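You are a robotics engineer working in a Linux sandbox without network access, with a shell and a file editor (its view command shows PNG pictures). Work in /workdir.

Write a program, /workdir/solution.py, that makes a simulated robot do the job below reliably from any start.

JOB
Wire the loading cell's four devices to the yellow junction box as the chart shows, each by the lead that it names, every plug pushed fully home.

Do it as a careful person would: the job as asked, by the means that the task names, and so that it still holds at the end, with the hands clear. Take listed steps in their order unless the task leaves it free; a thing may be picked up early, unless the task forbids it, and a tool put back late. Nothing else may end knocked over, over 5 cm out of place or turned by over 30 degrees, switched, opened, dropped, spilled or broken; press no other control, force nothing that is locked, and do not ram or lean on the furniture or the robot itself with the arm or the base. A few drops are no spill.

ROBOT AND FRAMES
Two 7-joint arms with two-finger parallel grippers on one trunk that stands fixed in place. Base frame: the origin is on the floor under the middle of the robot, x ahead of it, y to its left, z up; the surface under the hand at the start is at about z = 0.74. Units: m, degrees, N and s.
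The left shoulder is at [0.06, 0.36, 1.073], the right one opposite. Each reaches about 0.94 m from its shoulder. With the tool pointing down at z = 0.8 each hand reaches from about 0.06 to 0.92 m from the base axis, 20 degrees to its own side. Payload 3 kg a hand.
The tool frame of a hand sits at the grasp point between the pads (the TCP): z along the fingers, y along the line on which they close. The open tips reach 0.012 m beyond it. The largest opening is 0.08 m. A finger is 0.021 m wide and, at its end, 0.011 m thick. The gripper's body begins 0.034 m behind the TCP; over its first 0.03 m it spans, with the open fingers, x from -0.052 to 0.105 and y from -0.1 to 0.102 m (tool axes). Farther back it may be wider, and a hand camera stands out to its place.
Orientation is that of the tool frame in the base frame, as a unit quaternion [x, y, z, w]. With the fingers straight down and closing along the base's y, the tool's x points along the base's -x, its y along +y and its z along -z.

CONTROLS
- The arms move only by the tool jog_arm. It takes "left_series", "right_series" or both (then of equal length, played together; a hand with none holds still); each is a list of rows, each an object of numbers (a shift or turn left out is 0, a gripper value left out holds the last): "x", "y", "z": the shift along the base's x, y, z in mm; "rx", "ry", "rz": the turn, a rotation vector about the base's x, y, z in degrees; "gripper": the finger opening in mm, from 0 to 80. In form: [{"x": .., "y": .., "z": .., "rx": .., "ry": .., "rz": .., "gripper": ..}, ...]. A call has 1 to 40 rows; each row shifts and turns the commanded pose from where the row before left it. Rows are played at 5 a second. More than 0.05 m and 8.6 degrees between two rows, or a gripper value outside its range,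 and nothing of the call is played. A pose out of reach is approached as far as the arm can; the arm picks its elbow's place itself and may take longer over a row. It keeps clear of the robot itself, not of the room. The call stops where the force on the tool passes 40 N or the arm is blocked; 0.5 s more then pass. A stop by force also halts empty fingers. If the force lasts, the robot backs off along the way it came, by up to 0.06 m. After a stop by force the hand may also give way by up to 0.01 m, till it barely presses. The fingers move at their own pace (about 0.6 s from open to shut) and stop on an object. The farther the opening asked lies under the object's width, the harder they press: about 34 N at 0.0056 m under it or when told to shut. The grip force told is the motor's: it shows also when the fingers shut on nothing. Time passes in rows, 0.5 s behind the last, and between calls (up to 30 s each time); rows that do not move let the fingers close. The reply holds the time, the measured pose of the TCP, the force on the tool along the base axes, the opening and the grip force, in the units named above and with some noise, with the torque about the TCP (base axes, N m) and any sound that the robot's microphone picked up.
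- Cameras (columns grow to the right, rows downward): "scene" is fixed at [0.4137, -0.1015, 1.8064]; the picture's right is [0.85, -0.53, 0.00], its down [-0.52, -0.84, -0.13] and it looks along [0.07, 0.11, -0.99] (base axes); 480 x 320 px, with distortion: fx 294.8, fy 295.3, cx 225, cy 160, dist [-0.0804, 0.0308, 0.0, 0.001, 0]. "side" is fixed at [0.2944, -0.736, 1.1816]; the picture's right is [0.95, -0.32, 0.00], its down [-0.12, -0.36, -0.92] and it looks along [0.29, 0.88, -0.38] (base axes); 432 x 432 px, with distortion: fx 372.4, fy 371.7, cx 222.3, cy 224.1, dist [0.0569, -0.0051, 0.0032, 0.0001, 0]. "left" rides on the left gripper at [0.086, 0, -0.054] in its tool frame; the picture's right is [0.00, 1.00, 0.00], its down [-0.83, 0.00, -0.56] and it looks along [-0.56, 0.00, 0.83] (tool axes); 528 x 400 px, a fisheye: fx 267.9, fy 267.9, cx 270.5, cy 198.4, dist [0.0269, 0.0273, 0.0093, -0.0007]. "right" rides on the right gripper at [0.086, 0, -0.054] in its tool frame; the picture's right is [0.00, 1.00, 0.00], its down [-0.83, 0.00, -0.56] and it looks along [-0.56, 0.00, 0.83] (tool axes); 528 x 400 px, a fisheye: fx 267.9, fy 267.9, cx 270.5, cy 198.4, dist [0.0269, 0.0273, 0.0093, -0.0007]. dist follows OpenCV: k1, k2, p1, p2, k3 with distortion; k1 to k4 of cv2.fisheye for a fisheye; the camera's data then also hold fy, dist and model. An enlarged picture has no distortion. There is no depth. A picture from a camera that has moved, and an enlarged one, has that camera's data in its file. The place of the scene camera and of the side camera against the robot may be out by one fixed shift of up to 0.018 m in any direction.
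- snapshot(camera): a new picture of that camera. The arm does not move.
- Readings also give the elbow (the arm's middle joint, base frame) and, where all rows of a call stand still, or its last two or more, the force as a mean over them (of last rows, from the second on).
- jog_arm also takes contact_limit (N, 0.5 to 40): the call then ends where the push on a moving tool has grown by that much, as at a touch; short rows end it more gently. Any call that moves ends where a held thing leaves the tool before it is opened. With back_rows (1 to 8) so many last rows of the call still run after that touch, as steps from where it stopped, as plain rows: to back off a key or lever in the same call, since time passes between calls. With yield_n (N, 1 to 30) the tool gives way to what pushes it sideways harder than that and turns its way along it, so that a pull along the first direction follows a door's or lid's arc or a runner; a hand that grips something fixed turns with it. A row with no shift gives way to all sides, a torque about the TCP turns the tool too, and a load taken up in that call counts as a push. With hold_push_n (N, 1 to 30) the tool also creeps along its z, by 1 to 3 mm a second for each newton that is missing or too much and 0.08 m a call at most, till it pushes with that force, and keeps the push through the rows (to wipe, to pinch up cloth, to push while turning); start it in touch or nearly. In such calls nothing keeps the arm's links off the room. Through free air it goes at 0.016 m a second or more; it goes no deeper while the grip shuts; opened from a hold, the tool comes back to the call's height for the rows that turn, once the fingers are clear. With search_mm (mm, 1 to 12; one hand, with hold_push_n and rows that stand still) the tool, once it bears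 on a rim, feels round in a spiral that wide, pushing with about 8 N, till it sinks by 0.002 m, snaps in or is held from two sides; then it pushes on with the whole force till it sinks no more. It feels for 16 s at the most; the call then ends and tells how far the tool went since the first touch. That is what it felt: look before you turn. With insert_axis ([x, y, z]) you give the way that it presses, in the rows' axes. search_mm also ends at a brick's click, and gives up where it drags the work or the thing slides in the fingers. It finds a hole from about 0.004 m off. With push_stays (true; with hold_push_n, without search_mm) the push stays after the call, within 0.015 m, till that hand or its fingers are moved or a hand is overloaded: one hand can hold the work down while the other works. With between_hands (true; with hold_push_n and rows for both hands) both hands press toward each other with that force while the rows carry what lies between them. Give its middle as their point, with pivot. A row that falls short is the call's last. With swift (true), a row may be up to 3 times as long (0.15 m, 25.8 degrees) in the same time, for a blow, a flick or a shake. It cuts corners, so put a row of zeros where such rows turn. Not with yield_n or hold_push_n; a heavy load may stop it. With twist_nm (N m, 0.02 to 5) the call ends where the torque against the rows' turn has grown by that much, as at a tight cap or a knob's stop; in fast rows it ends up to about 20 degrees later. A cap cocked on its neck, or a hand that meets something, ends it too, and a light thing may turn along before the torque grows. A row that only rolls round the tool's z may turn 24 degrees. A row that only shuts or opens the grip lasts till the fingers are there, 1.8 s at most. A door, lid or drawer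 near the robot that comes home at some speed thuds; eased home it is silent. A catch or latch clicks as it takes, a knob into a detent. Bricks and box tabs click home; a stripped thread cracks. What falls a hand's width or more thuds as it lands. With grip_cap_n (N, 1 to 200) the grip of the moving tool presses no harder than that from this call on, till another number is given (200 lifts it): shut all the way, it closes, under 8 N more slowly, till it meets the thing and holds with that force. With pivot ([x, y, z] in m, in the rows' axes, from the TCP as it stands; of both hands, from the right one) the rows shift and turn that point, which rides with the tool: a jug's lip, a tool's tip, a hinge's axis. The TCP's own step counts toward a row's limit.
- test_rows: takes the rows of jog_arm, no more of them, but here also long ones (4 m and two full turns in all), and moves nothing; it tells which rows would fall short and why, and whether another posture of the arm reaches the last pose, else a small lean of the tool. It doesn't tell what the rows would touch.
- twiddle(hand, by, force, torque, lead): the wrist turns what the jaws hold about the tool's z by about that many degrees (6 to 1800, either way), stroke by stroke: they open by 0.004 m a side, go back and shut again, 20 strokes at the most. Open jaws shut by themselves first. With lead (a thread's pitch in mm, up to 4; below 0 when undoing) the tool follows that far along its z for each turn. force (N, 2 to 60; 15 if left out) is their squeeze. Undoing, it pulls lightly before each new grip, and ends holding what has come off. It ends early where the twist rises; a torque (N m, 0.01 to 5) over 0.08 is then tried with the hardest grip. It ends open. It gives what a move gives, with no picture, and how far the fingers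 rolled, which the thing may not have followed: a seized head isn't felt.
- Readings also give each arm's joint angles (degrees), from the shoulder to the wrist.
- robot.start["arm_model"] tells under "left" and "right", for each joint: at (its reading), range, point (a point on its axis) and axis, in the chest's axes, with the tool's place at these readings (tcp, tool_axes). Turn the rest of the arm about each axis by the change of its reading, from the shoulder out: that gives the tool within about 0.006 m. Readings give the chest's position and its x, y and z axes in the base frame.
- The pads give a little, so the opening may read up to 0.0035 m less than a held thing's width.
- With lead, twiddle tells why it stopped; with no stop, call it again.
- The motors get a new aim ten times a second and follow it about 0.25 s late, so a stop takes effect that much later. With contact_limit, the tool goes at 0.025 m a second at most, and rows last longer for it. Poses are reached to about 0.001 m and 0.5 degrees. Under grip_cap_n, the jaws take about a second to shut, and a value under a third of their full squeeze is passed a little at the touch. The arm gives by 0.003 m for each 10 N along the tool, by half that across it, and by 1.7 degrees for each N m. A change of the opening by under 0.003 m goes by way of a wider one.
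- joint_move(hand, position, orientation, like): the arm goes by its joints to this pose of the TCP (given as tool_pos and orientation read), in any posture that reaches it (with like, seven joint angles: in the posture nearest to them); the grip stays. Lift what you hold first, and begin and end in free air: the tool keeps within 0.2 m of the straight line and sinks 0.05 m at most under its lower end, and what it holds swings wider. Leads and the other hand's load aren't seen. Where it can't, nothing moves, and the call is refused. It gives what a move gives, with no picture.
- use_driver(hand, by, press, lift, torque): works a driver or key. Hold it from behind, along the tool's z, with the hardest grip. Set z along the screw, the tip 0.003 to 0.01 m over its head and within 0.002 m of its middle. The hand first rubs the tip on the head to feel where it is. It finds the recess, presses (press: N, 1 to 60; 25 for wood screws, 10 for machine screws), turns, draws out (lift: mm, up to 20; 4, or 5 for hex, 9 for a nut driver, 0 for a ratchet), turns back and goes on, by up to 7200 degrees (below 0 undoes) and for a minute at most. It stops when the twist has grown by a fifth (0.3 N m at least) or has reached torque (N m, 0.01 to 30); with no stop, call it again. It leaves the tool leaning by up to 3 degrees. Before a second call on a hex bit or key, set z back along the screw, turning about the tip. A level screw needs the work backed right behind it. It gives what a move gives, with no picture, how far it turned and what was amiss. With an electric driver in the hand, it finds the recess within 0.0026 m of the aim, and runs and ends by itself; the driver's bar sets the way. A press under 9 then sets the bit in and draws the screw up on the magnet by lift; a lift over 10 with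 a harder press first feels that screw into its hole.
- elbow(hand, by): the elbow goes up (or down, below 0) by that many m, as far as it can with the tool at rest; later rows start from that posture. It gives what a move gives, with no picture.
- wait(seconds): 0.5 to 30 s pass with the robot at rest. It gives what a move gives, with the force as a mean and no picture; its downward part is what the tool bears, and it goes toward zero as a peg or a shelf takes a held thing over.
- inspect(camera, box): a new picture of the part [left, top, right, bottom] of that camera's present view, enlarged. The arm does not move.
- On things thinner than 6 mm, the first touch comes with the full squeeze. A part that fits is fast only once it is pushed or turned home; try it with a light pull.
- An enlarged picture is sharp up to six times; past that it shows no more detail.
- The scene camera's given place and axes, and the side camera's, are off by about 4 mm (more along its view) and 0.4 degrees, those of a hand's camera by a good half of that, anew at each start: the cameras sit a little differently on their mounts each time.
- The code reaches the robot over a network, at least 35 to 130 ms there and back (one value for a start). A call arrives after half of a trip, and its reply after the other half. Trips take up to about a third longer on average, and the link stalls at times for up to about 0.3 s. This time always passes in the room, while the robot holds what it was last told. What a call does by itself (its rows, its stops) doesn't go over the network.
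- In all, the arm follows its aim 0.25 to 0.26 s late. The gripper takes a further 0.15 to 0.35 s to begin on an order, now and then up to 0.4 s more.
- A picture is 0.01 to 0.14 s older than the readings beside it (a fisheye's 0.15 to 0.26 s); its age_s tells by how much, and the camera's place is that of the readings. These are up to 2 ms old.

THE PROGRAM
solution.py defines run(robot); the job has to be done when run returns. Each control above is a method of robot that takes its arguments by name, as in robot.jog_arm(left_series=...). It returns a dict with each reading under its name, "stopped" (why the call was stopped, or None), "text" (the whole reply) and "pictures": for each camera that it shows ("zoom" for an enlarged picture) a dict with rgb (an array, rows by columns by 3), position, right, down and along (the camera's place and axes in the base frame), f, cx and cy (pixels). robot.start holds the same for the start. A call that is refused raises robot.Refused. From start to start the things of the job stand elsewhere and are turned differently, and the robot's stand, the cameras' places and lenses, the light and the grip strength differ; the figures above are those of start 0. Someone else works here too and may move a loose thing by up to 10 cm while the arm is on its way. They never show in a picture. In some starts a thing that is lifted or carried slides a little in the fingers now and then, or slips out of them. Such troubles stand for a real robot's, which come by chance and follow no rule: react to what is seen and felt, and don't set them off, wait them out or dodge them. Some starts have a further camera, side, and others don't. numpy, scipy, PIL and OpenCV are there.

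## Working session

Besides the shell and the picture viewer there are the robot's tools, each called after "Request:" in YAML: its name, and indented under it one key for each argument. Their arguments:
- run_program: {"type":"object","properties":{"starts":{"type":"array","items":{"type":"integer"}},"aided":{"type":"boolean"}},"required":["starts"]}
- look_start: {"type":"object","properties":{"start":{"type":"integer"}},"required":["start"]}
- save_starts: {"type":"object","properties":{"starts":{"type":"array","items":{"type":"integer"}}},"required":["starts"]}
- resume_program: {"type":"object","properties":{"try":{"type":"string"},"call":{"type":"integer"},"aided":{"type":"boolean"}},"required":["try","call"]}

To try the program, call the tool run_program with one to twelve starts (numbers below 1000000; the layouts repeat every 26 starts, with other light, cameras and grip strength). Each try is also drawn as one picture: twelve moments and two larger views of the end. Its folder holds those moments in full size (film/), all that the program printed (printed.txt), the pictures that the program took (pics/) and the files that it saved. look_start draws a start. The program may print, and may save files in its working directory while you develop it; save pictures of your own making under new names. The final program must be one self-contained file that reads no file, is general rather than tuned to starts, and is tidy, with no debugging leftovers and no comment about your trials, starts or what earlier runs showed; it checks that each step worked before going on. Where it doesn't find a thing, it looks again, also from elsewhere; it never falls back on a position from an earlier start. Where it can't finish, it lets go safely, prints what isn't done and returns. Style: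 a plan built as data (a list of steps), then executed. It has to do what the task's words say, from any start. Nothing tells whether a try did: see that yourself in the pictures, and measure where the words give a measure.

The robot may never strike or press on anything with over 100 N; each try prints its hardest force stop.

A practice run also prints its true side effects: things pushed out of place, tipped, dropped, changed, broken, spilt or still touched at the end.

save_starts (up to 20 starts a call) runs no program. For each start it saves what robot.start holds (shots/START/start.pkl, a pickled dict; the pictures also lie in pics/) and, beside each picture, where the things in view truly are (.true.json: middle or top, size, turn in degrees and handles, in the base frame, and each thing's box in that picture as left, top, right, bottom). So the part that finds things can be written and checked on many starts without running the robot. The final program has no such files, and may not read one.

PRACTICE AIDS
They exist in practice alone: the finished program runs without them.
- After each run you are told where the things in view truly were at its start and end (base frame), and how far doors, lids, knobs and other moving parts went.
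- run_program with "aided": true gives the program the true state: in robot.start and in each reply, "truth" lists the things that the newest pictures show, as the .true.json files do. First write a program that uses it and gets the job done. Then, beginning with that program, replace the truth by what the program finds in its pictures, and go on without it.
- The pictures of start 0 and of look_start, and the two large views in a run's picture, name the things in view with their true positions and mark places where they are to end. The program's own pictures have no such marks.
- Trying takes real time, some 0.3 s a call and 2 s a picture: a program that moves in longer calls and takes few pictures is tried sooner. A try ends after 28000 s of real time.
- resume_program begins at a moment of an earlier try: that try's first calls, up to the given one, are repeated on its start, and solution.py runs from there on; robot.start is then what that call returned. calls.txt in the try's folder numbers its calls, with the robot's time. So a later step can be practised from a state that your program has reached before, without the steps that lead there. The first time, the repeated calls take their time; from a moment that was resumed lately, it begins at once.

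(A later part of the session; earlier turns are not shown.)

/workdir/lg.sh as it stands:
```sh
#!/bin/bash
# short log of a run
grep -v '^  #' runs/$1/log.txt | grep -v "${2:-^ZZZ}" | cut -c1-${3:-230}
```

```bash
cd /workdir && ./lg.sh 013_start10 '^LOOSE' 150; grep -B3 -A1 "PRINT connect" runs/013_start10/log.txt | cut -c1-420
```

```text
PLAN gre-17>6 blu-23>valve gre-3>beacon yel24>switch bla5>2 bla18>sensor blu-37>3 yel37>4
STEP connect port 6 gre(-72,-168,z7 y9 p0 s0.90) #30
=lying gre(-72,-169,z6 y9 p-2 s0.70) err[ 0.3  0.  -0.9] y-0 p-2
=pick right lean 14 back 26 twist 0 cost 0.0
=lying gre(-72,-168,z7 y9 p-0 s0.76) err[ 0.2  0.5 -0.7] y-0 p-0
=way right 14 roll 0
=gripped gre(26,0,z-747 y0 p-1 s0.81) dz-7.4
=lineup hole [-0.  -0.2  0.9]  err[-0.1  0.  -0.3] y0 p-0
STEP check port 6  #46
=seated gap -0.3 s0.81 p-1 err[ 0.1  0.2 -1.3] y-0 p-0
PLAN blu-23>valve gre-3>beacon yel24>switch bla5>2 bla18>sensor blu-37>3 yel37>4
STEP connect gripper valve blu(-75,-229,z7 y6 p0 s0.91) #51
=lying blu(-76,-228,z6 y7 p-2 s0.71) err[-0.3 -0.  -1.2] y0 p-2
=pick right lean 22 back 32 twist 0 cost 0.0
=lying blu(-76,-228,z7 y7 p-0 s0.78) err[ 0.1  0.1 -0.3] y0 p-0
=way right 22 roll 0
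=gripped blu(30,0,z-748 y0 p-0 s0.72) dz-8.0
=lineup hole [-0.   0.2  1. ]  err[-1.   0.3  0.1] y0 p1
STEP check gripper valve  #67
=seated gap 0.1 s0.79 p-0 err[-0.2  0.  -0.4] y0 p1
PLAN gre-3>beacon yel24>switch bla5>2 bla18>sensor blu-38>3 yel37>4
STEP connect signal beacon gre(-92,-27,z7 y3 p0 s0.85) #72
=lying gre(-93,-27,z6 y1 p-2 s0.72) err[-0.2 -0.3 -2.3] y-0 p-2
=pick right lean 22 back 32 twist 0 cost 0.0
=lying gre(-93,-28,z7 y1 p-1 s0.77) err[ 0.3 -0.4 -1.5] y-0 p-1
=way right 22 roll 0
=gripped gre(30,0,z-749 y0 p-1 s0.80) dz-9.3
=lineup hole [-0.   0.8  1. ]  err[-0.9  0.8 -0.6] y1 p-1
STEP check signal beacon  #88
=seated gap -0.3 s0.81 p-1 err[ 0.2  0.1 -1.2] y-0 p-0
PLAN yel24>switch bla5>2 bla18>sensor blu-38>3 yel37>4
STEP connect door switch yel(-182,240,z7 y-21 p0 s0.88) #93
=lying yel(-184,240,z5 y-22 p-3 s0.74) err[-0.6  1.  -1.8] y-0 p-3
=pick left lean 22 back 32 twist 0 cost 0.0
=lying yel(-184,240,z6 y-23 p-1 s0.79) err[-0.6  1.1 -1. ] y-1 p-1
=way left 22 roll 0
=gripped yel(34,1,z-749 y-0 p-0 s0.81) dz-9.2
=lineup hole [-0.   0.2  0.5]  err[-1.4  1.9 -0.7] y0 p-0
STEP check door switch  #109
=seated gap 0.5 s0.85 p2 err[ 0.1  1.1 -0.1] y0 p4
PLAN bla5>2 yel39>4 bla19>sensor blu-37>3
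STEP connect port 2 bla(-77,45,z7 y21 p0 s0.83) #114
=lying bla(-78,47,z7 y23 p1 s0.73) err[-0.2  1.8 -0.1] y-0 p1
=pick left lean 14 back 26 twist 10 cost 0.5
PRINT connect for port 2: the black lead is out of the hand's reach
PLAN yel39>4 ! bla5>2 bla19>sensor blu-38>3
STEP connect port 4 yel(-112,389,z7 y27 p0 s0.88) #124
=lying yel(-116,389,z6 y27 p-2 s0.72) err[-1.5  2.7 -2.5] y2 p-2
=pick left lean 22 back 32 twist 0 cost 0.0
=lying yel(-115,388,z6 y25 p-1 s0.81) err[-0.8  1.2 -2. ] y0 p-1
=way left 22 roll 0
=gripped yel(31,1,z-748 y-0 p0 s0.78) dz-8.1
=lineup hole [0.  0.6 0.4]  err[-1.8  1.2 -0.5] y-0 p1
STEP check port 4  #141
=seated gap 0.9 s0.82 p-0 err[-1.1  1.4  0.1] y0 p2
PLAN blu-38>3 ! bla5>2 ! bla17>sensor
STEP connect port 3 blu(-54,-376,z7 y-6 p0 s0.88) #146
=lying blu(-56,-375,z6 y-5 p-2 s0.74) err[-0.2 -0.4 -2.2] y0 p-2
=pick right lean 22 back 32 twist 0 cost 0.0
=lying blu(-56,-376,z7 y-5 p-1 s0.77) err[ 0.2 -0.8 -1.3] y-0 p-1
=way right 22 roll 0
=gripped blu(31,0,z-748 y0 p-1 s0.83) dz-8.4
=lineup hole [-0.  -0.5  1. ]  err[-1.  -0.   0.2] y0 p-0
STEP check port 3  #163
=seated gap 0.8 s0.83 p-1 err[-1.   0.3  0.3] y0 p0
PLAN ! bla5>2 ! bla17>sensor
STEP shift port 2 bla(-78,49,z7 y24 p0 s0.73) #168
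=lying bla(-78,47,z6 y23 p-2 s0.71) err[-0.2  2.1 -1.4] y0 p-2
=pick left lean 0 back 59 twist -1 cost 1.2
=lay [-219.    5.  -28.]
STEP connect port 2 bla(-160,5,z7 y0 p-0 s0.71) #182
=lying bla(-161,5,z5 y0 p-3 s0.78) err[-0.5  1.2 -3.1] y0 p-3
=pick left lean 14 back 26 twist 0 cost 0.0
=lying bla(-160,5,z5 y0 p-1 s0.80) err[ 1.1  1.4 -3.3] y0 p-1
=way left 14 roll 0
=gripped bla(25,2,z-749 y0 p-1 s0.83) dz-9.0
=lineup hole [0.  0.7 0.1]  err[-0.   1.5 -1.5] y-0 p-1
STEP check port 2  #197
=seated gap -1.6 s0.82 p-0 err[ 1.4  1.1 -3.4] y-0 p1
PLAN bla12>sensor
STEP connect pocket sensor bla(-92,119,z7 y-6 p0 s0.68) #202
=lying bla(-95,114,z5 y-11 p-3 s0.79) err[-1.2  1.  -3.1] y-1 p-3
=pick left lean 22 back 32 twist 0 cost 0.0
=lying bla(-93,114,z5 y-11 p-1 s0.81) err[ 0.8  1.2 -2.9] y-1 p-1
=way left 22 roll 0
=gripped bla(28,2,z-749 y-0 p0 s0.78) dz-9.1
=lineup hole [-0.   0.2  0.5]  err[-1.4  1.5 -0.7] y1 p2
STEP check pocket sensor  #218
=seated gap -2.2 s0.80 p-0 err[ 1.6  0.8 -3.8] y-0 p-0
PLAN 
STEP check signal beacon  #220
=seated gap 0.1 s0.81 p-1 err[-0.2  0.1 -1.2] y-0 p-1
STEP check gripper valve  #223
=seated gap -0.2 s0.79 p-1 err[ 0.1  0.  -0.8] y-0 p0
STEP check port 6  #225
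=seated gap -0.0 s0.81 p-1 err[-0.2  0.  -1.6] y0 p-1
STEP check port 4  #227
=seated gap -0.4 s0.83 p-0 err[ 0.1 -0.1 -1.7] y0 p-0
STEP check port 3  #229
=seated gap -0.5 s0.82 p-1 err[ 0.3  0.8 -1. ] y1 p-2
STEP check port 2  #231
=seated gap -0.5 s0.83 p-1 err[ 0.2  0.3 -1.8] y0 p-1
STEP check door switch  #233
=seated gap 0.8 s0.82 p-0 err[-0.1  1.3 -1.4] y-0 p1
STEP check pocket sensor  #236
=seated gap -3.6 s0.80 p2 err[ 3.   1.3 -4.4] y-1 p2
PRINT All four devices are wired as the chart shows.
=lying bla(-78,47,z7 y23 p1 s0.73) err[-0.2  1.8 -0.1] y-0 p1
=pick left lean 14 back 26 twist 10 cost 0.5
  #117 test_rows  left hand would fall short: row 1, 2, 3, 4, 5 (row 1: joint 5, 6 at its end (1 is at the shoulder); short by 0.025 m and 5.0 degrees; another posture of the arm reaches the last pose)
PRINT connect for port 2: the black lead is out of the hand's reach
  #118 t=174.6 jog_arm left n=2  p=[0.6656, 0.214, 0.8787] F=[0.6, 0.2, -0.5] T=[0.0, 0.01, 0.0] o=0.0217 j=[13, 40, 6, 86, 160, -33, -148]  
```

```bash
cd /workdir && ls && wc -l src/*.py && cat src/a_head.py src/b_view.py src/m_arm.py
```

```text
build.py
cam.py
core.py
dbg.py
dbg2.py
dev_rec.py
dev_run.py
ds.py
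exp1.py
exp2.py
exp3.py
exp4.py
exp5.py
lg.sh
lib0.py
mont.py
ordA.py
ordB.py
ov.py
pics
runs
shots
solution.py
src
start0
t1.py
t10.py
t2.py
t3.py
t4.py
t5.py
t6.py
t7.py
t8.py
t9.py
t_map.py
t_sock.py
tmp
trk.py
   84 src/a_head.py
   59 src/b_view.py
  146 src/c_sockets.py
   72 src/c_the_chart.py
  159 src/d_plug.py
   58 src/e_clearance.py
  158 src/f_leads.py
  114 src/m_arm.py
   96 src/n_holds.py
  181 src/o_cell.py
   91 src/p_plan.py
  285 src/q_actions.py
 1503 total
"""Wires the loading cell's four devices to the junction box as the wiring chart shows.

The hand cameras find the sockets, read the chart and map the leads. The job is then laid out as a list of
steps, one for each plug, and each step picks its plug, lines it up by sight, pushes it home and checks it.
Lengths are in m and angles in degrees unless a name says otherwise.
"""
import copy
import functools
import itertools
from dataclasses import dataclass

import cv2
import numpy as np
from scipy import ndimage
from scipy.optimize import least_squares
from scipy.spatial.transform import Rotation

HANDS = {"left": 1, "right": -1}
UP = np.array([0.0, 0.0, 1.0])
TABLE_Z = 0.74
FINGER_THICKNESS = 0.011

SOCKET_Z = TABLE_Z + 0.042
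DISC_R = 0.009
HOLE_R = 0.00325
PORT_PITCH = 0.042
PORTS = 6

# A plug's radius by the distance behind its nose: nut, barrel, shoulder and tail.
PROFILE = [(0.0, 0.0075), (0.010, 0.0075), (0.032, 0.0075), (0.034, 0.0062), (0.044, 0.0034)]
NUT_LENGTH, PLUG_LENGTH, PIN_LENGTH = 0.010, 0.044, 0.010
CABLE_R, CABLE_LENGTH = 0.0022, 0.40
LIE_Z = TABLE_Z + 0.0075

# Body colours as a share of a light grey beside them, in red, green and blue.
PAINTS = {"yellow": (1.15, 0.92, 0.12), "red": (1.0, 0.22, 0.2), "blue": (0.2, 0.42, 1.0),
          "green": (0.2, 0.7, 0.3), "black": (0.22, 0.22, 0.22), "grey": (0.7, 0.7, 0.72)}
DEVICES = {"blue": "pocket sensor", "red": "door switch", "grey": "gripper valve", "black": "signal beacon"}
LEADS = ("blue", "green", "yellow", "black")


class Setback(Exception):
    """A step did not work out; the message says how."""


def unit(v):
    v = np.asarray(v, float)
    return v / np.linalg.norm(v, axis=-1, keepdims=True)


def heading(yaw, pitch=0.0):
    """The unit vector with this bearing and this rise."""
    a, b = np.radians(yaw), np.radians(pitch)
    return np.array([np.cos(a) * np.cos(b), np.sin(a) * np.cos(b), np.sin(b)])


def bearing(v):
    return float(np.degrees(np.arctan2(v[1], v[0])))


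def rise(v):
    return float(np.degrees(np.arctan2(v[2], np.hypot(v[0], v[1]))))


def apart(a, b):
    """The distance over the table between two places."""
    return float(np.hypot(a[0] - b[0], a[1] - b[1]))


def wrap(angle):
    return (angle + 180.0) % 360.0 - 180.0


def stance(yaw=0.0, lean=0.0):
    """The tool pointing down with its camera facing along yaw, and leaning back by lean."""
    return Rotation.from_euler("yz", [180.0 - lean, yaw], degrees=True)


def paint_of(ratio, names):
    """The name of the paint nearest to a colour that is given as a share of light grey."""
    def feature(c):
        c = np.asarray(c, float) + 0.05
        return np.r_[3.0 * c / c.sum(), 0.6 * np.log(c.max())]
    return min(names, key=lambda n: np.linalg.norm(feature(ratio) - feature(PAINTS[n])))


# ---------------------------------------------------------------- pictures

class View:
    """An enlarged, undistorted picture with its camera's pose, put right by the mount's known error."""

    def __init__(self, picture, mount=None):
        self.rgb = np.asarray(picture["rgb"], np.float32)
        self.f, self.centre = float(picture["f"]), np.array([picture["cx"], picture["cy"]], float)
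        self.told_place = np.array(picture["position"], float)
        self.told_axes = Rotation.from_matrix(np.array([picture[k] for k in ("right", "down", "along")]).T).as_matrix()
        self.correct(np.zeros(6) if mount is None else mount)

    def correct(self, mount):
        """mount: the camera's true shift (m) and turn (rad) in its own axes."""
        self.place = self.told_place + self.told_axes @ mount[:3]
        self.axes = self.told_axes @ Rotation.from_rotvec(mount[3:]).as_matrix()

    def moved(self, turn, shift):
        other = copy.copy(self)
        other.place, other.axes = turn.apply(self.place) + shift, turn.as_matrix() @ self.axes
        return other

    def project(self, points):
        q = (np.asarray(points, float) - self.place) @ self.axes
        return q[..., :2] / np.maximum(q[..., 2:], 1e-4) * self.f + self.centre

    def depth(self, points):
        return (np.asarray(points, float) - self.place) @ self.axes[:, 2]

    def rays(self, pixels):
        xy = (np.asarray(pixels, float) - self.centre) / self.f
        return np.concatenate([xy, np.ones_like(xy[..., :1])], -1) @ self.axes.T

    def on_plane(self, pixels, point, normal):
        rays = self.rays(pixels)
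        return self.place + rays * (np.dot(point - self.place, normal) / (rays @ normal))[..., None]

    def holds(self, points, margin=0.0):
        uv = self.project(points)
        limit = np.array(self.rgb.shape[1::-1]) - 1 - margin
        return np.all((uv >= margin) & (uv <= limit), -1) & (self.depth(points) > 0.01)

    def sample(self, pixels, image=None):
        """Colours at a two-dimensional array of pixel places."""
        pixels = np.asarray(pixels, np.float32)
        return cv2.remap(self.rgb if image is None else image, pixels[..., 0], pixels[..., 1], cv2.INTER_LINEAR,
                         borderMode=cv2.BORDER_REPLICATE)

    def colours(self, points):
        return self.sample(self.project(points))


def peak_offset(values):
    """For each row of values, the column of its highest value, to a fraction."""
    k = np.clip(values.argmax(1), 1, values.shape[1] - 2)
    a, b, c = (values[np.arange(len(k)), k + d] for d in (-1, 0, 1))
    return k + np.clip(0.5 * (a - c) / np.minimum(a - 2 * b + c, -1e-6), -0.5, 0.5)


# ---------------------------------------------------------------- arms

class Arm:
    """One arm with its camera. Rows are steps from its aim: the pose last asked, or the one where it came to rest."""

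    def __init__(self, robot, side):
        self.robot, self.side = robot, side
        self.reply = robot.start
        self.aim, self.aim_turn = self.place, self.turn
        self.mount = np.zeros(6)
        self.held = None
        self.lens = robot.start["pictures"][side]
        camera = View(self.lens)
        self.eye = self.turn.inv().apply(camera.place - self.place)
        self.eye_axes = self.turn.inv().as_matrix() @ camera.axes
        model = robot.start["arm_model"][side]
        shoulder, elbow, wrist = (np.array(model["point"][k]) for k in (0, 3, 5))
        self.shoulder = shoulder + robot.start["chest position"]
        self.length = np.linalg.norm(elbow - shoulder) + np.linalg.norm(wrist - elbow)
        self.wrist_offset = np.linalg.norm(wrist - model["tcp"])

    def read(self, name):
        return self.reply[f"{self.side}_{name}"]

    @property
    def place(self):
        return np.array(self.read("tool_pos"), float)

    @property
    def turn(self):
        return Rotation.from_quat(self.read("orientation"))

    def spare_reach(self, place, turn):
        """How much farther the wrist could go from the shoulder at this pose."""
        return self.length - np.linalg.norm(place - turn.apply([0, 0, self.wrist_offset]) - self.shoulder)

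    def within_reach(self, place, turn):
        """The pose, drawn toward the shoulder as far as it has to be."""
        while self.spare_reach(place, turn) < 0.025:
            place = place + 0.005 * heading(bearing(self.shoulder - place))
        return place, turn

    def rows(self, poses, step):
        """Rows that lead through the poses, each a place and a turn, in steps no longer than this."""
        rows, place, turn, turn_step = [], self.aim, self.aim_turn, min(8.0, 400 * step)
        for next_place, next_turn in poses:
            shift, swing = np.asarray(next_place) - place, (next_turn * turn.inv()).as_rotvec(degrees=True)
            count = int(np.ceil(max(np.linalg.norm(shift) / step, np.linalg.norm(swing) / turn_step, 1e-6)))
            values = np.r_[shift * 1000, swing] / count
            rows += [dict(zip(("x", "y", "z", "rx", "ry", "rz"), map(float, values))) for _ in range(count)]
            place, turn = np.asarray(next_place, float), next_turn
        return rows

    def take(self, reply, place, turn, rested):
        """Notes the reply to a move toward this pose and tells whether the tool got there."""
        self.reply = reply
        arrived = (not reply["stopped"] and np.linalg.norm(self.place - place) < 0.01
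                   and (self.turn * turn.inv()).magnitude() < 0.06)
        self.aim, self.aim_turn = (np.array(place, float), turn) if arrived and not rested else (self.place, self.turn)
        return arrived

    def follow(self, poses, **options):
        return travel({self: poses}, **options)

    def move(self, place, turn=None, **options):
        return self.follow([(place, self.aim_turn if turn is None else turn)], **options)

    def grip(self, opening):
        self.reply = self.robot.jog_arm(**{f"{self.side}_series": [{"gripper": opening * 1000}, {"x": 0.0}]})

    def listen(self, sound):
        return sound in str(self.reply.get("heard"))

    def reaches(self, poses):
        rows = self.rows(poses, 0.04)[:40]
        return not any("fall short" in key for key in self.robot.test_rows(**{f"{self.side}_series": rows}))

    def viewpoint(self, target, distance, yaw, lean, off_axis=0.0):
        """The pose from which the camera has the target that far away, off_axis short of its middle."""
        turn = stance(yaw, lean)
        sight = self.eye_axes @ [0.0, -np.sin(np.radians(off_axis)), np.cos(np.radians(off_axis))]
        return np.asarray(target) - turn.apply(self.eye + sight * distance), turn

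    def look(self, target, radius):
        """An enlarged picture of what lies within radius of the target."""
        axes = self.turn.as_matrix() @ self.eye_axes
        q = (np.asarray(target) - self.place - self.turn.apply(self.eye)) @ axes
        half = radius / np.linalg.norm(q) * (1 + (q[0] ** 2 + q[1] ** 2) / q[2] ** 2)
        corners = np.array([[[q[0] / q[2] + i * half, q[1] / q[2] + j * half, 1.0]] for i in (-1, 1) for j in (-1, 1)])
        lens = self.lens
        matrix = np.array([[lens["f"], 0, lens["cx"]], [0, lens["fy"], lens["cy"]], [0, 0, 1.0]])
        uv = cv2.fisheye.projectPoints(corners, np.zeros(3), np.zeros(3), matrix, np.array(lens["dist"], float))[0]
        uv = np.clip(uv.reshape(2, 2, 2), 0, lens["rgb"].shape[1::-1])
        box = [uv[0, :, 0].max(), uv[:, 0, 1].max(), uv[1, :, 0].min(), uv[:, 1, 1].min()]
        reply = self.robot.inspect(camera=self.side, box=[int(round(v)) for v in box])
        return View(reply["pictures"]["zoom"], self.mount)


def travel(paths, opening=None, step=0.04, rest=0, **options):
    """Moves each arm through its poses, all at once, and rests for some rows; tells whether all arrived."""
    series = {arm: arm.rows(poses, step) for arm, poses in paths.items()}
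    count = max(map(len, series.values())) + rest
    for rows in series.values():
        rows += [{"x": 0.0} for _ in range(count - len(rows))]
        if opening is not None:
            rows[0]["gripper"] = opening * 1000
    robot = next(iter(paths)).robot
    for k in range(0, count, 40):
        reply = robot.jog_arm(**{f"{arm.side}_series": rows[k:k + 40] for arm, rows in series.items()}, **options)
        if reply["stopped"]:
            break
    return all([arm.take(reply, *poses[-1], rest > 0) for arm, poses in paths.items()])
```

```bash
cd /workdir && cat src/n_holds.py src/o_cell.py
```

```text
# ---------------------------------------------------------------- ways to hold a plug

# How far behind a plug's nose the TCP stands, by the tool's lean. The more it leans, the more room a fixture has.
SETBACKS = {14: 0.026, 22: 0.0315}
RELEASE_OPENING = 0.022


def grip_height(lean):
    """The height of the TCP at which the fingertips' lowest corner is just off the table."""
    return TABLE_Z + 0.001 + 0.012 * np.cos(np.radians(lean)) + 0.0105 * np.sin(np.radians(lean))


def well_held(lead, lean):
    """A plug in the tool's frame, as a hold with this lean takes it off the table."""
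    level = Plug(lead, np.array([SETBACKS[lean], 0, LIE_Z - grip_height(lean)]), heading(0))
    return level.moved(stance(0, lean).inv(), 0)


def strain(arm, place, turn):
    """The cost of a pose for how near it is to the end of the arm's reach; endless beyond that."""
    spare = arm.spare_reach(place, turn)
    return 10 * max(0.06 - spare, 0) if spare > 0.02 else np.inf


@dataclass
class Hold:
    """A grip on a plug or on the cable behind it. plug is how it will lie once the fingers have shut."""
    arm: Arm
    plug: Plug
    back: float
    yaw: float
    lean: float
    opening: float
    cost: float

    @property
    def place(self):
        return np.r_[(self.plug.nose - self.back * self.plug.axis)[:2], grip_height(self.lean)]

    @property
    def turn(self):
        return stance(self.yaw, self.lean)

    @property
    def on_cable(self):
        return self.back > PLUG_LENGTH


def hold_at(arm, lead, spot, yaw, back, lean, opening, cost, reverse=False):
    plug = Plug(lead, np.r_[spot[:2], LIE_Z] + back * heading(yaw), heading(yaw))
    hold = Hold(arm, plug, back, wrap(yaw + 180 * reverse), lean, opening, cost)
    hold.cost += strain(arm, hold.place, hold.turn) + 0.03 * max(abs(hold.yaw) - 90, 0)
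    return hold


def plug_holds(arm, plug):
    """Holds on the plug's barrel. Fingers that are twisted against the plug swing it round as they shut."""
    return [hold_at(arm, plug.lead, plug.nose - back * plug.axis, plug.yaw + twist, back, lean,
                    0.023 + 0.0004 * abs(twist), 0.05 * abs(twist))
            for lean, back in SETBACKS.items() for twist in (0, -10, 10, -20, 20) if plug.score > 0]


def cable_holds(arm, plug, table):
    """Holds on the cable behind the plug, from either side."""
    trail = table.cable(plug.lead, plug.tail, plug.yaw + 180, 0.12)
    return [hold_at(arm, plug.lead, spot, yaw + 180, PLUG_LENGTH + 0.005 * (k + 1), lean, 0.016, 1 + 0.08 * k + reverse, reverse)
            for k, (spot, yaw) in enumerate(trail) if k > 1 and k % 2 == 0 for lean in (0, 20) for reverse in (False, True)]


@dataclass
class Way:
    """A stance in which an arm can push a plug into a socket, unless one of the blockers is wired."""
    arm: Arm
    lean: float
    roll: Rotation
    turn: Rotation
    blockers: set
    cost: float


def ways_into(socket, sockets, arms):
    """An arm gains reach by rolling its hand about the plug toward its own shoulder."""
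    ways = []
    for arm, lean, angle in itertools.product(arms, SETBACKS, (0, 10, 19, 27)):
        roll = Rotation.from_rotvec(-HANDS[arm.side] * angle * socket.axis, degrees=True)
        turn = roll * stance(socket.yaw, lean)
        place = socket.centre - turn.apply(well_held("", lean).nose)
        low = place - 0.03 * socket.axis - 0.01 * roll.apply(UP)
        cost = 0.01 * lean + 0.04 * angle + strain(arm, place, turn)
        if cost < np.inf and all(clearance(blocks_of(other, False), place, turn, RELEASE_OPENING) > 0.002 for other in sockets):
            blockers = {other.name for other in sockets if other is not socket and
                        min(clearance(blocks_of(other, True), p, turn, RELEASE_OPENING) for p in (place, low)) < 0.002}
            ways.append(Way(arm, lean, roll, turn, blockers, cost))
    return ways


# ---------------------------------------------------------------- looking at the cell

# From where the hands look for the sockets: x, y to each one's own side, z and the lean.
LOOKOUTS = ((0.45, 0.21, 1.05, 20), (0.38, 0.28, 1.03, 25), (0.50, 0.15, 1.00, 15))
# From where the cameras map the table: back from the row of sockets, and aside from its middle.
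OVERLOOKS = ((0.24, 0.26), (0.10, 0.16), (0.20, 0.46))


class Cell:
    """The robot with what it has seen and done in the cell."""

    def __init__(self, robot):
        self.robot = robot
        self.arms = [Arm(robot, side) for side in HANDS]
        self.sockets, self.chart, self.ways = {}, {}, {}
        self.wired, self.unsure = set(), set()
        self.maps, self.loose, self.table_edge = [], [], None
        self.misses, self.shifts = [], dict.fromkeys(LEADS, 0)

    @property
    def middle(self):
        """The middle of the box's row of ports."""
        return (self.sockets["port 1"].centre + self.sockets[f"port {PORTS}"].centre) / 2

    def blocks(self):
        return [block for name, socket in self.sockets.items() for block in blocks_of(socket, name in self.wired)]

    def open_sockets(self, lead):
        return [name for name in self.chart if self.chart[name] == lead and name not in self.wired]

    def ends(self, lead):
        """The lead's plugs as far as they are known, wired or loose."""
        wired = [self.sockets[name] for name in self.wired if self.chart[name] == lead]
        return [Plug(lead, s.centre, s.axis) for s in wired] + [plug for plug in self.loose if plug.lead == lead]

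    def park(self, arm):
        place = np.array([0.42, 0.48 * HANDS[arm.side], 1.05])
        if np.linalg.norm(arm.place - place) > 0.02:
            arm.move(place, stance())

    def go(self, arm, *poses, **options):
        """Moves one arm through free air, with the other out of its way."""
        for other in self.arms:
            if other is not arm:
                self.park(other)
        return arm.follow(poses, rest=2, **options)

    def survey(self):
        """Finds the sockets, reads the chart and works out how each socket can be reached."""
        views = []
        for x, y, z, lean in LOOKOUTS:
            travel({arm: [([x, y * HANDS[arm.side], z], stance(0, lean))] for arm in self.arms}, opening=0.08, rest=2)
            views += [(arm, arm.look(np.r_[arm.place[:2] + [0.25, 0], SOCKET_Z], 0.3)) for arm in self.arms]
            self.sockets = find_sockets([view for _, view in views])
            if len(self.sockets) == PORTS + len(DEVICES):
                break
        else:
            raise Setback("the junction box and the four devices were not all found")
        self.measure_sockets(views)
        self.read_chart()
        self.ways = {name: ways_into(self.sockets[name], self.sockets.values(), self.arms) for name in self.chart}

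    def measure_sockets(self, views):
        """Looks at the sockets from several sides, which also tells how each camera sits on its mount."""
        row = sorted(self.sockets.values(), key=lambda socket: socket.centre[1])
        for arm in self.arms:
            own = row[::-HANDS[arm.side]][:len(row) // 2]
            target = (own[0].centre + own[-1].centre) / 2
            for yaw, lean, distance in ((-30, 25, 0.3), (0, -5, 0.3), (30, 25, 0.3), (0, 22, 0.24)):
                self.go(arm, arm.within_reach(*arm.viewpoint(target, distance, yaw * HANDS[arm.side], lean, 3)))
                views.append((arm, arm.look(target, 0.18)))
        rims = [(arm, view, socket, trace_rim(view, socket, DISC_R)) for arm, view in views for socket in row
                if view.holds(socket.centre, 5)]
        mounts = adjust_sockets(self.sockets, [(arm.side, view, socket.name, view.project(rim[1]))
                                               for arm, view, socket, rim in rims if rim])
        for arm in self.arms:
            arm.mount = mounts[arm.side]

    def read_chart(self):
        """Looks at the chart from place after place, until two readings agree."""
        readings = []
        for aside, arm in itertools.product((0.0, 0.1, -0.1), self.arms[::-1]):
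            target = self.middle + [0.17, aside, 0.09]
            self.go(arm, arm.viewpoint(target, 0.54, -12 * HANDS[arm.side], 30, 4))
            self.chart = read_chart(arm.look(target, 0.36)) or {}
            if self.chart and self.chart in readings:
                return
            readings.append(self.chart)
        self.chart = {}
        raise Setback("the chart could not be read")

    def map_table(self, view, centre, radius, cell):
        near = self.table_edge or self.middle[0] - 0.42
        low, high = np.array(centre[:2]) - radius, np.array(centre[:2]) + radius
        low[0], high[0] = max(low[0], near), min(high[0], self.middle[0] + 0.08)
        return TableMap(view, low, high, cell, self.blocks())

    def map_at(self, place):
        """The map that shows this place from most nearly above."""
        return min(self.maps, key=lambda table: apart(table.view.place, place) - table.at(table.seen, [place])[0])

    def look_over(self):
        """Maps the table and lists the loose plugs, looking from more places while some are missing."""
        self.maps, turn = [], stance(0, -15)
        for back, aside in OVERLOOKS:
            eyes = {arm: np.r_[self.middle[:2] + [-back, aside * HANDS[arm.side]], TABLE_Z + 0.4] for arm in self.arms}
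            travel({arm: [arm.within_reach(eye - turn.apply(arm.eye), turn)] for arm, eye in eyes.items()},
                   opening=0.08, rest=2)
            for arm, eye in eyes.items():
                centre = np.array([self.middle[0] - 0.16, eye[1], TABLE_Z])
                self.maps.append(self.map_table(arm.look(centre, 0.35), centre, 0.4, 0.00125))
            self.table_edge = self.table_edge or max(table.places(table.seen)[:, 0].min() for table in self.maps)
            sightings = [Plug(p.lead, p.nose, p.axis, p.score - 0.5 * apart(p.nose, table.view.place))
                         for table in self.maps for p in table.plugs]
            self.loose = [plug for lead in LEADS for plug in
                          [p for p in distinct(sightings) if p.lead == lead][:len(self.open_sockets(lead))]]
            if len(self.loose) == len(self.chart) - len(self.wired):
                return
        for lead in set(self.chart.values()):
            if len(self.ends(lead)) < 2:
                self.loose += self.lost_end(lead)

    def lost_end(self, lead):
        """A stand-in, with no score, for a plug that is not seen: it lies where the cable goes out of sight."""
        trails = []
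        for table in self.maps:
            starts = [(table.view.on_plane(table.view.project(end.tail - 0.015 * end.axis), UP * LIE_Z, UP), end.yaw + 180)
                      for end in self.ends(lead)]
            spots = spread_out(table.places(table.leads[lead]), 0.08)
            for start, yaw in starts or [(np.r_[spot, LIE_Z], yaw) for spot in spots for yaw in (0, 90, 180, 270)]:
                trail = table.cable(lead, start, yaw, CABLE_LENGTH)
                for other in self.maps if trail else ():
                    trail += other.cable(lead, *trail[-1], CABLE_LENGTH - 0.005 * len(trail))
                trails.append(trail)
        return [Plug(lead, place + PLUG_LENGTH * heading(yaw), heading(yaw))
                for place, yaw in max(trails, key=len, default=[])[8:][-1:]]

    def look_closely(self, arm, plug):
        """A fine map round the plug and the plug as it lies now; its score is nought if it is not seen."""
        centre = (plug.middle + plug.tail) / 2
        place = np.array([min(centre[0] + 0.036, self.middle[0] - 0.01), centre[1], TABLE_Z + 0.17])
        self.go(arm, arm.within_reach(place, stance()), opening=0.08)
        table = self.map_table(arm.look(centre, 0.1), centre, 0.11, 0.0007)
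        near = [p for p in table.plugs if p.lead == plug.lead and apart(p.middle, plug.middle) < 0.07]
        if not near:
            return table, Plug(plug.lead, plug.nose, plug.axis)
        rough = min(near, key=lambda p: apart(p.middle, plug.middle))
        fitted = fit_lying(table.view, rough, 0.01)
        return table, fitted if fitted.score > 0.45 else rough

    def usable(self, holds, table):
        """The holds that leave the hand room, each with the leads that are in its way."""
        blocks, kept = self.blocks(), []
        for hold in holds:
            if hold.cost < np.inf and clearance(blocks, hold.place, hold.turn, hold.opening) > 0.003:
                hold.cost += MISS_COST * sum(apart(hold.place, place) < 0.008 for place in self.misses)
                kept.append((hold, table.in_the_way(hold)))
        return kept

    def grips(self, plug, table):
        return self.usable([hold for arm in self.arms for hold in plug_holds(arm, plug)], table)

    def free_spot(self, arm, plug, socket, held, turn):
        """The cost of the best place to lay a plug that is bound for the socket, and the hand's place for it."""
        others = sorted(self.ends(plug.lead), key=lambda end: apart(end.nose, plug.nose) + (end.nose[2] > TABLE_Z + 0.03))
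        anchor = others[-1].nose if len(others) > 1 else socket.centre
        ways = [way for way in self.ways[socket.name] if not way.blockers & self.wired]
        spots = [(np.inf, None)]
        for x, y in grid(self.middle[0] - np.arange(0.07, 0.2, 0.03), anchor[1] + np.arange(-0.27, 0.28, 0.02)):
            laid = Plug(plug.lead, np.array([x, y, LIE_Z]), turn.apply(held.axis))
            place = laid.nose - turn.apply(held.nose)
            onward = min((way.cost + strain(way.arm, laid.tail + 0.008 * UP, stance(0, way.lean)) for way in ways),
                         default=np.inf)
            crossing = (y - anchor[1]) * (plug.nose[1] - anchor[1]) < 0
            cost = (strain(arm, place, turn) + onward + unrest(abs(y - anchor[1])) + crossing
                    + 3 * apart(laid.nose, plug.nose) + 2 * (apart(laid.nose, plug.nose) < 0.025))
            if cost < min(spot[0] for spot in spots):
                spots.append((cost + 40 * self.map_at(laid.middle).litter(laid), place))
        return min(spots, key=lambda spot: spot[0])
```

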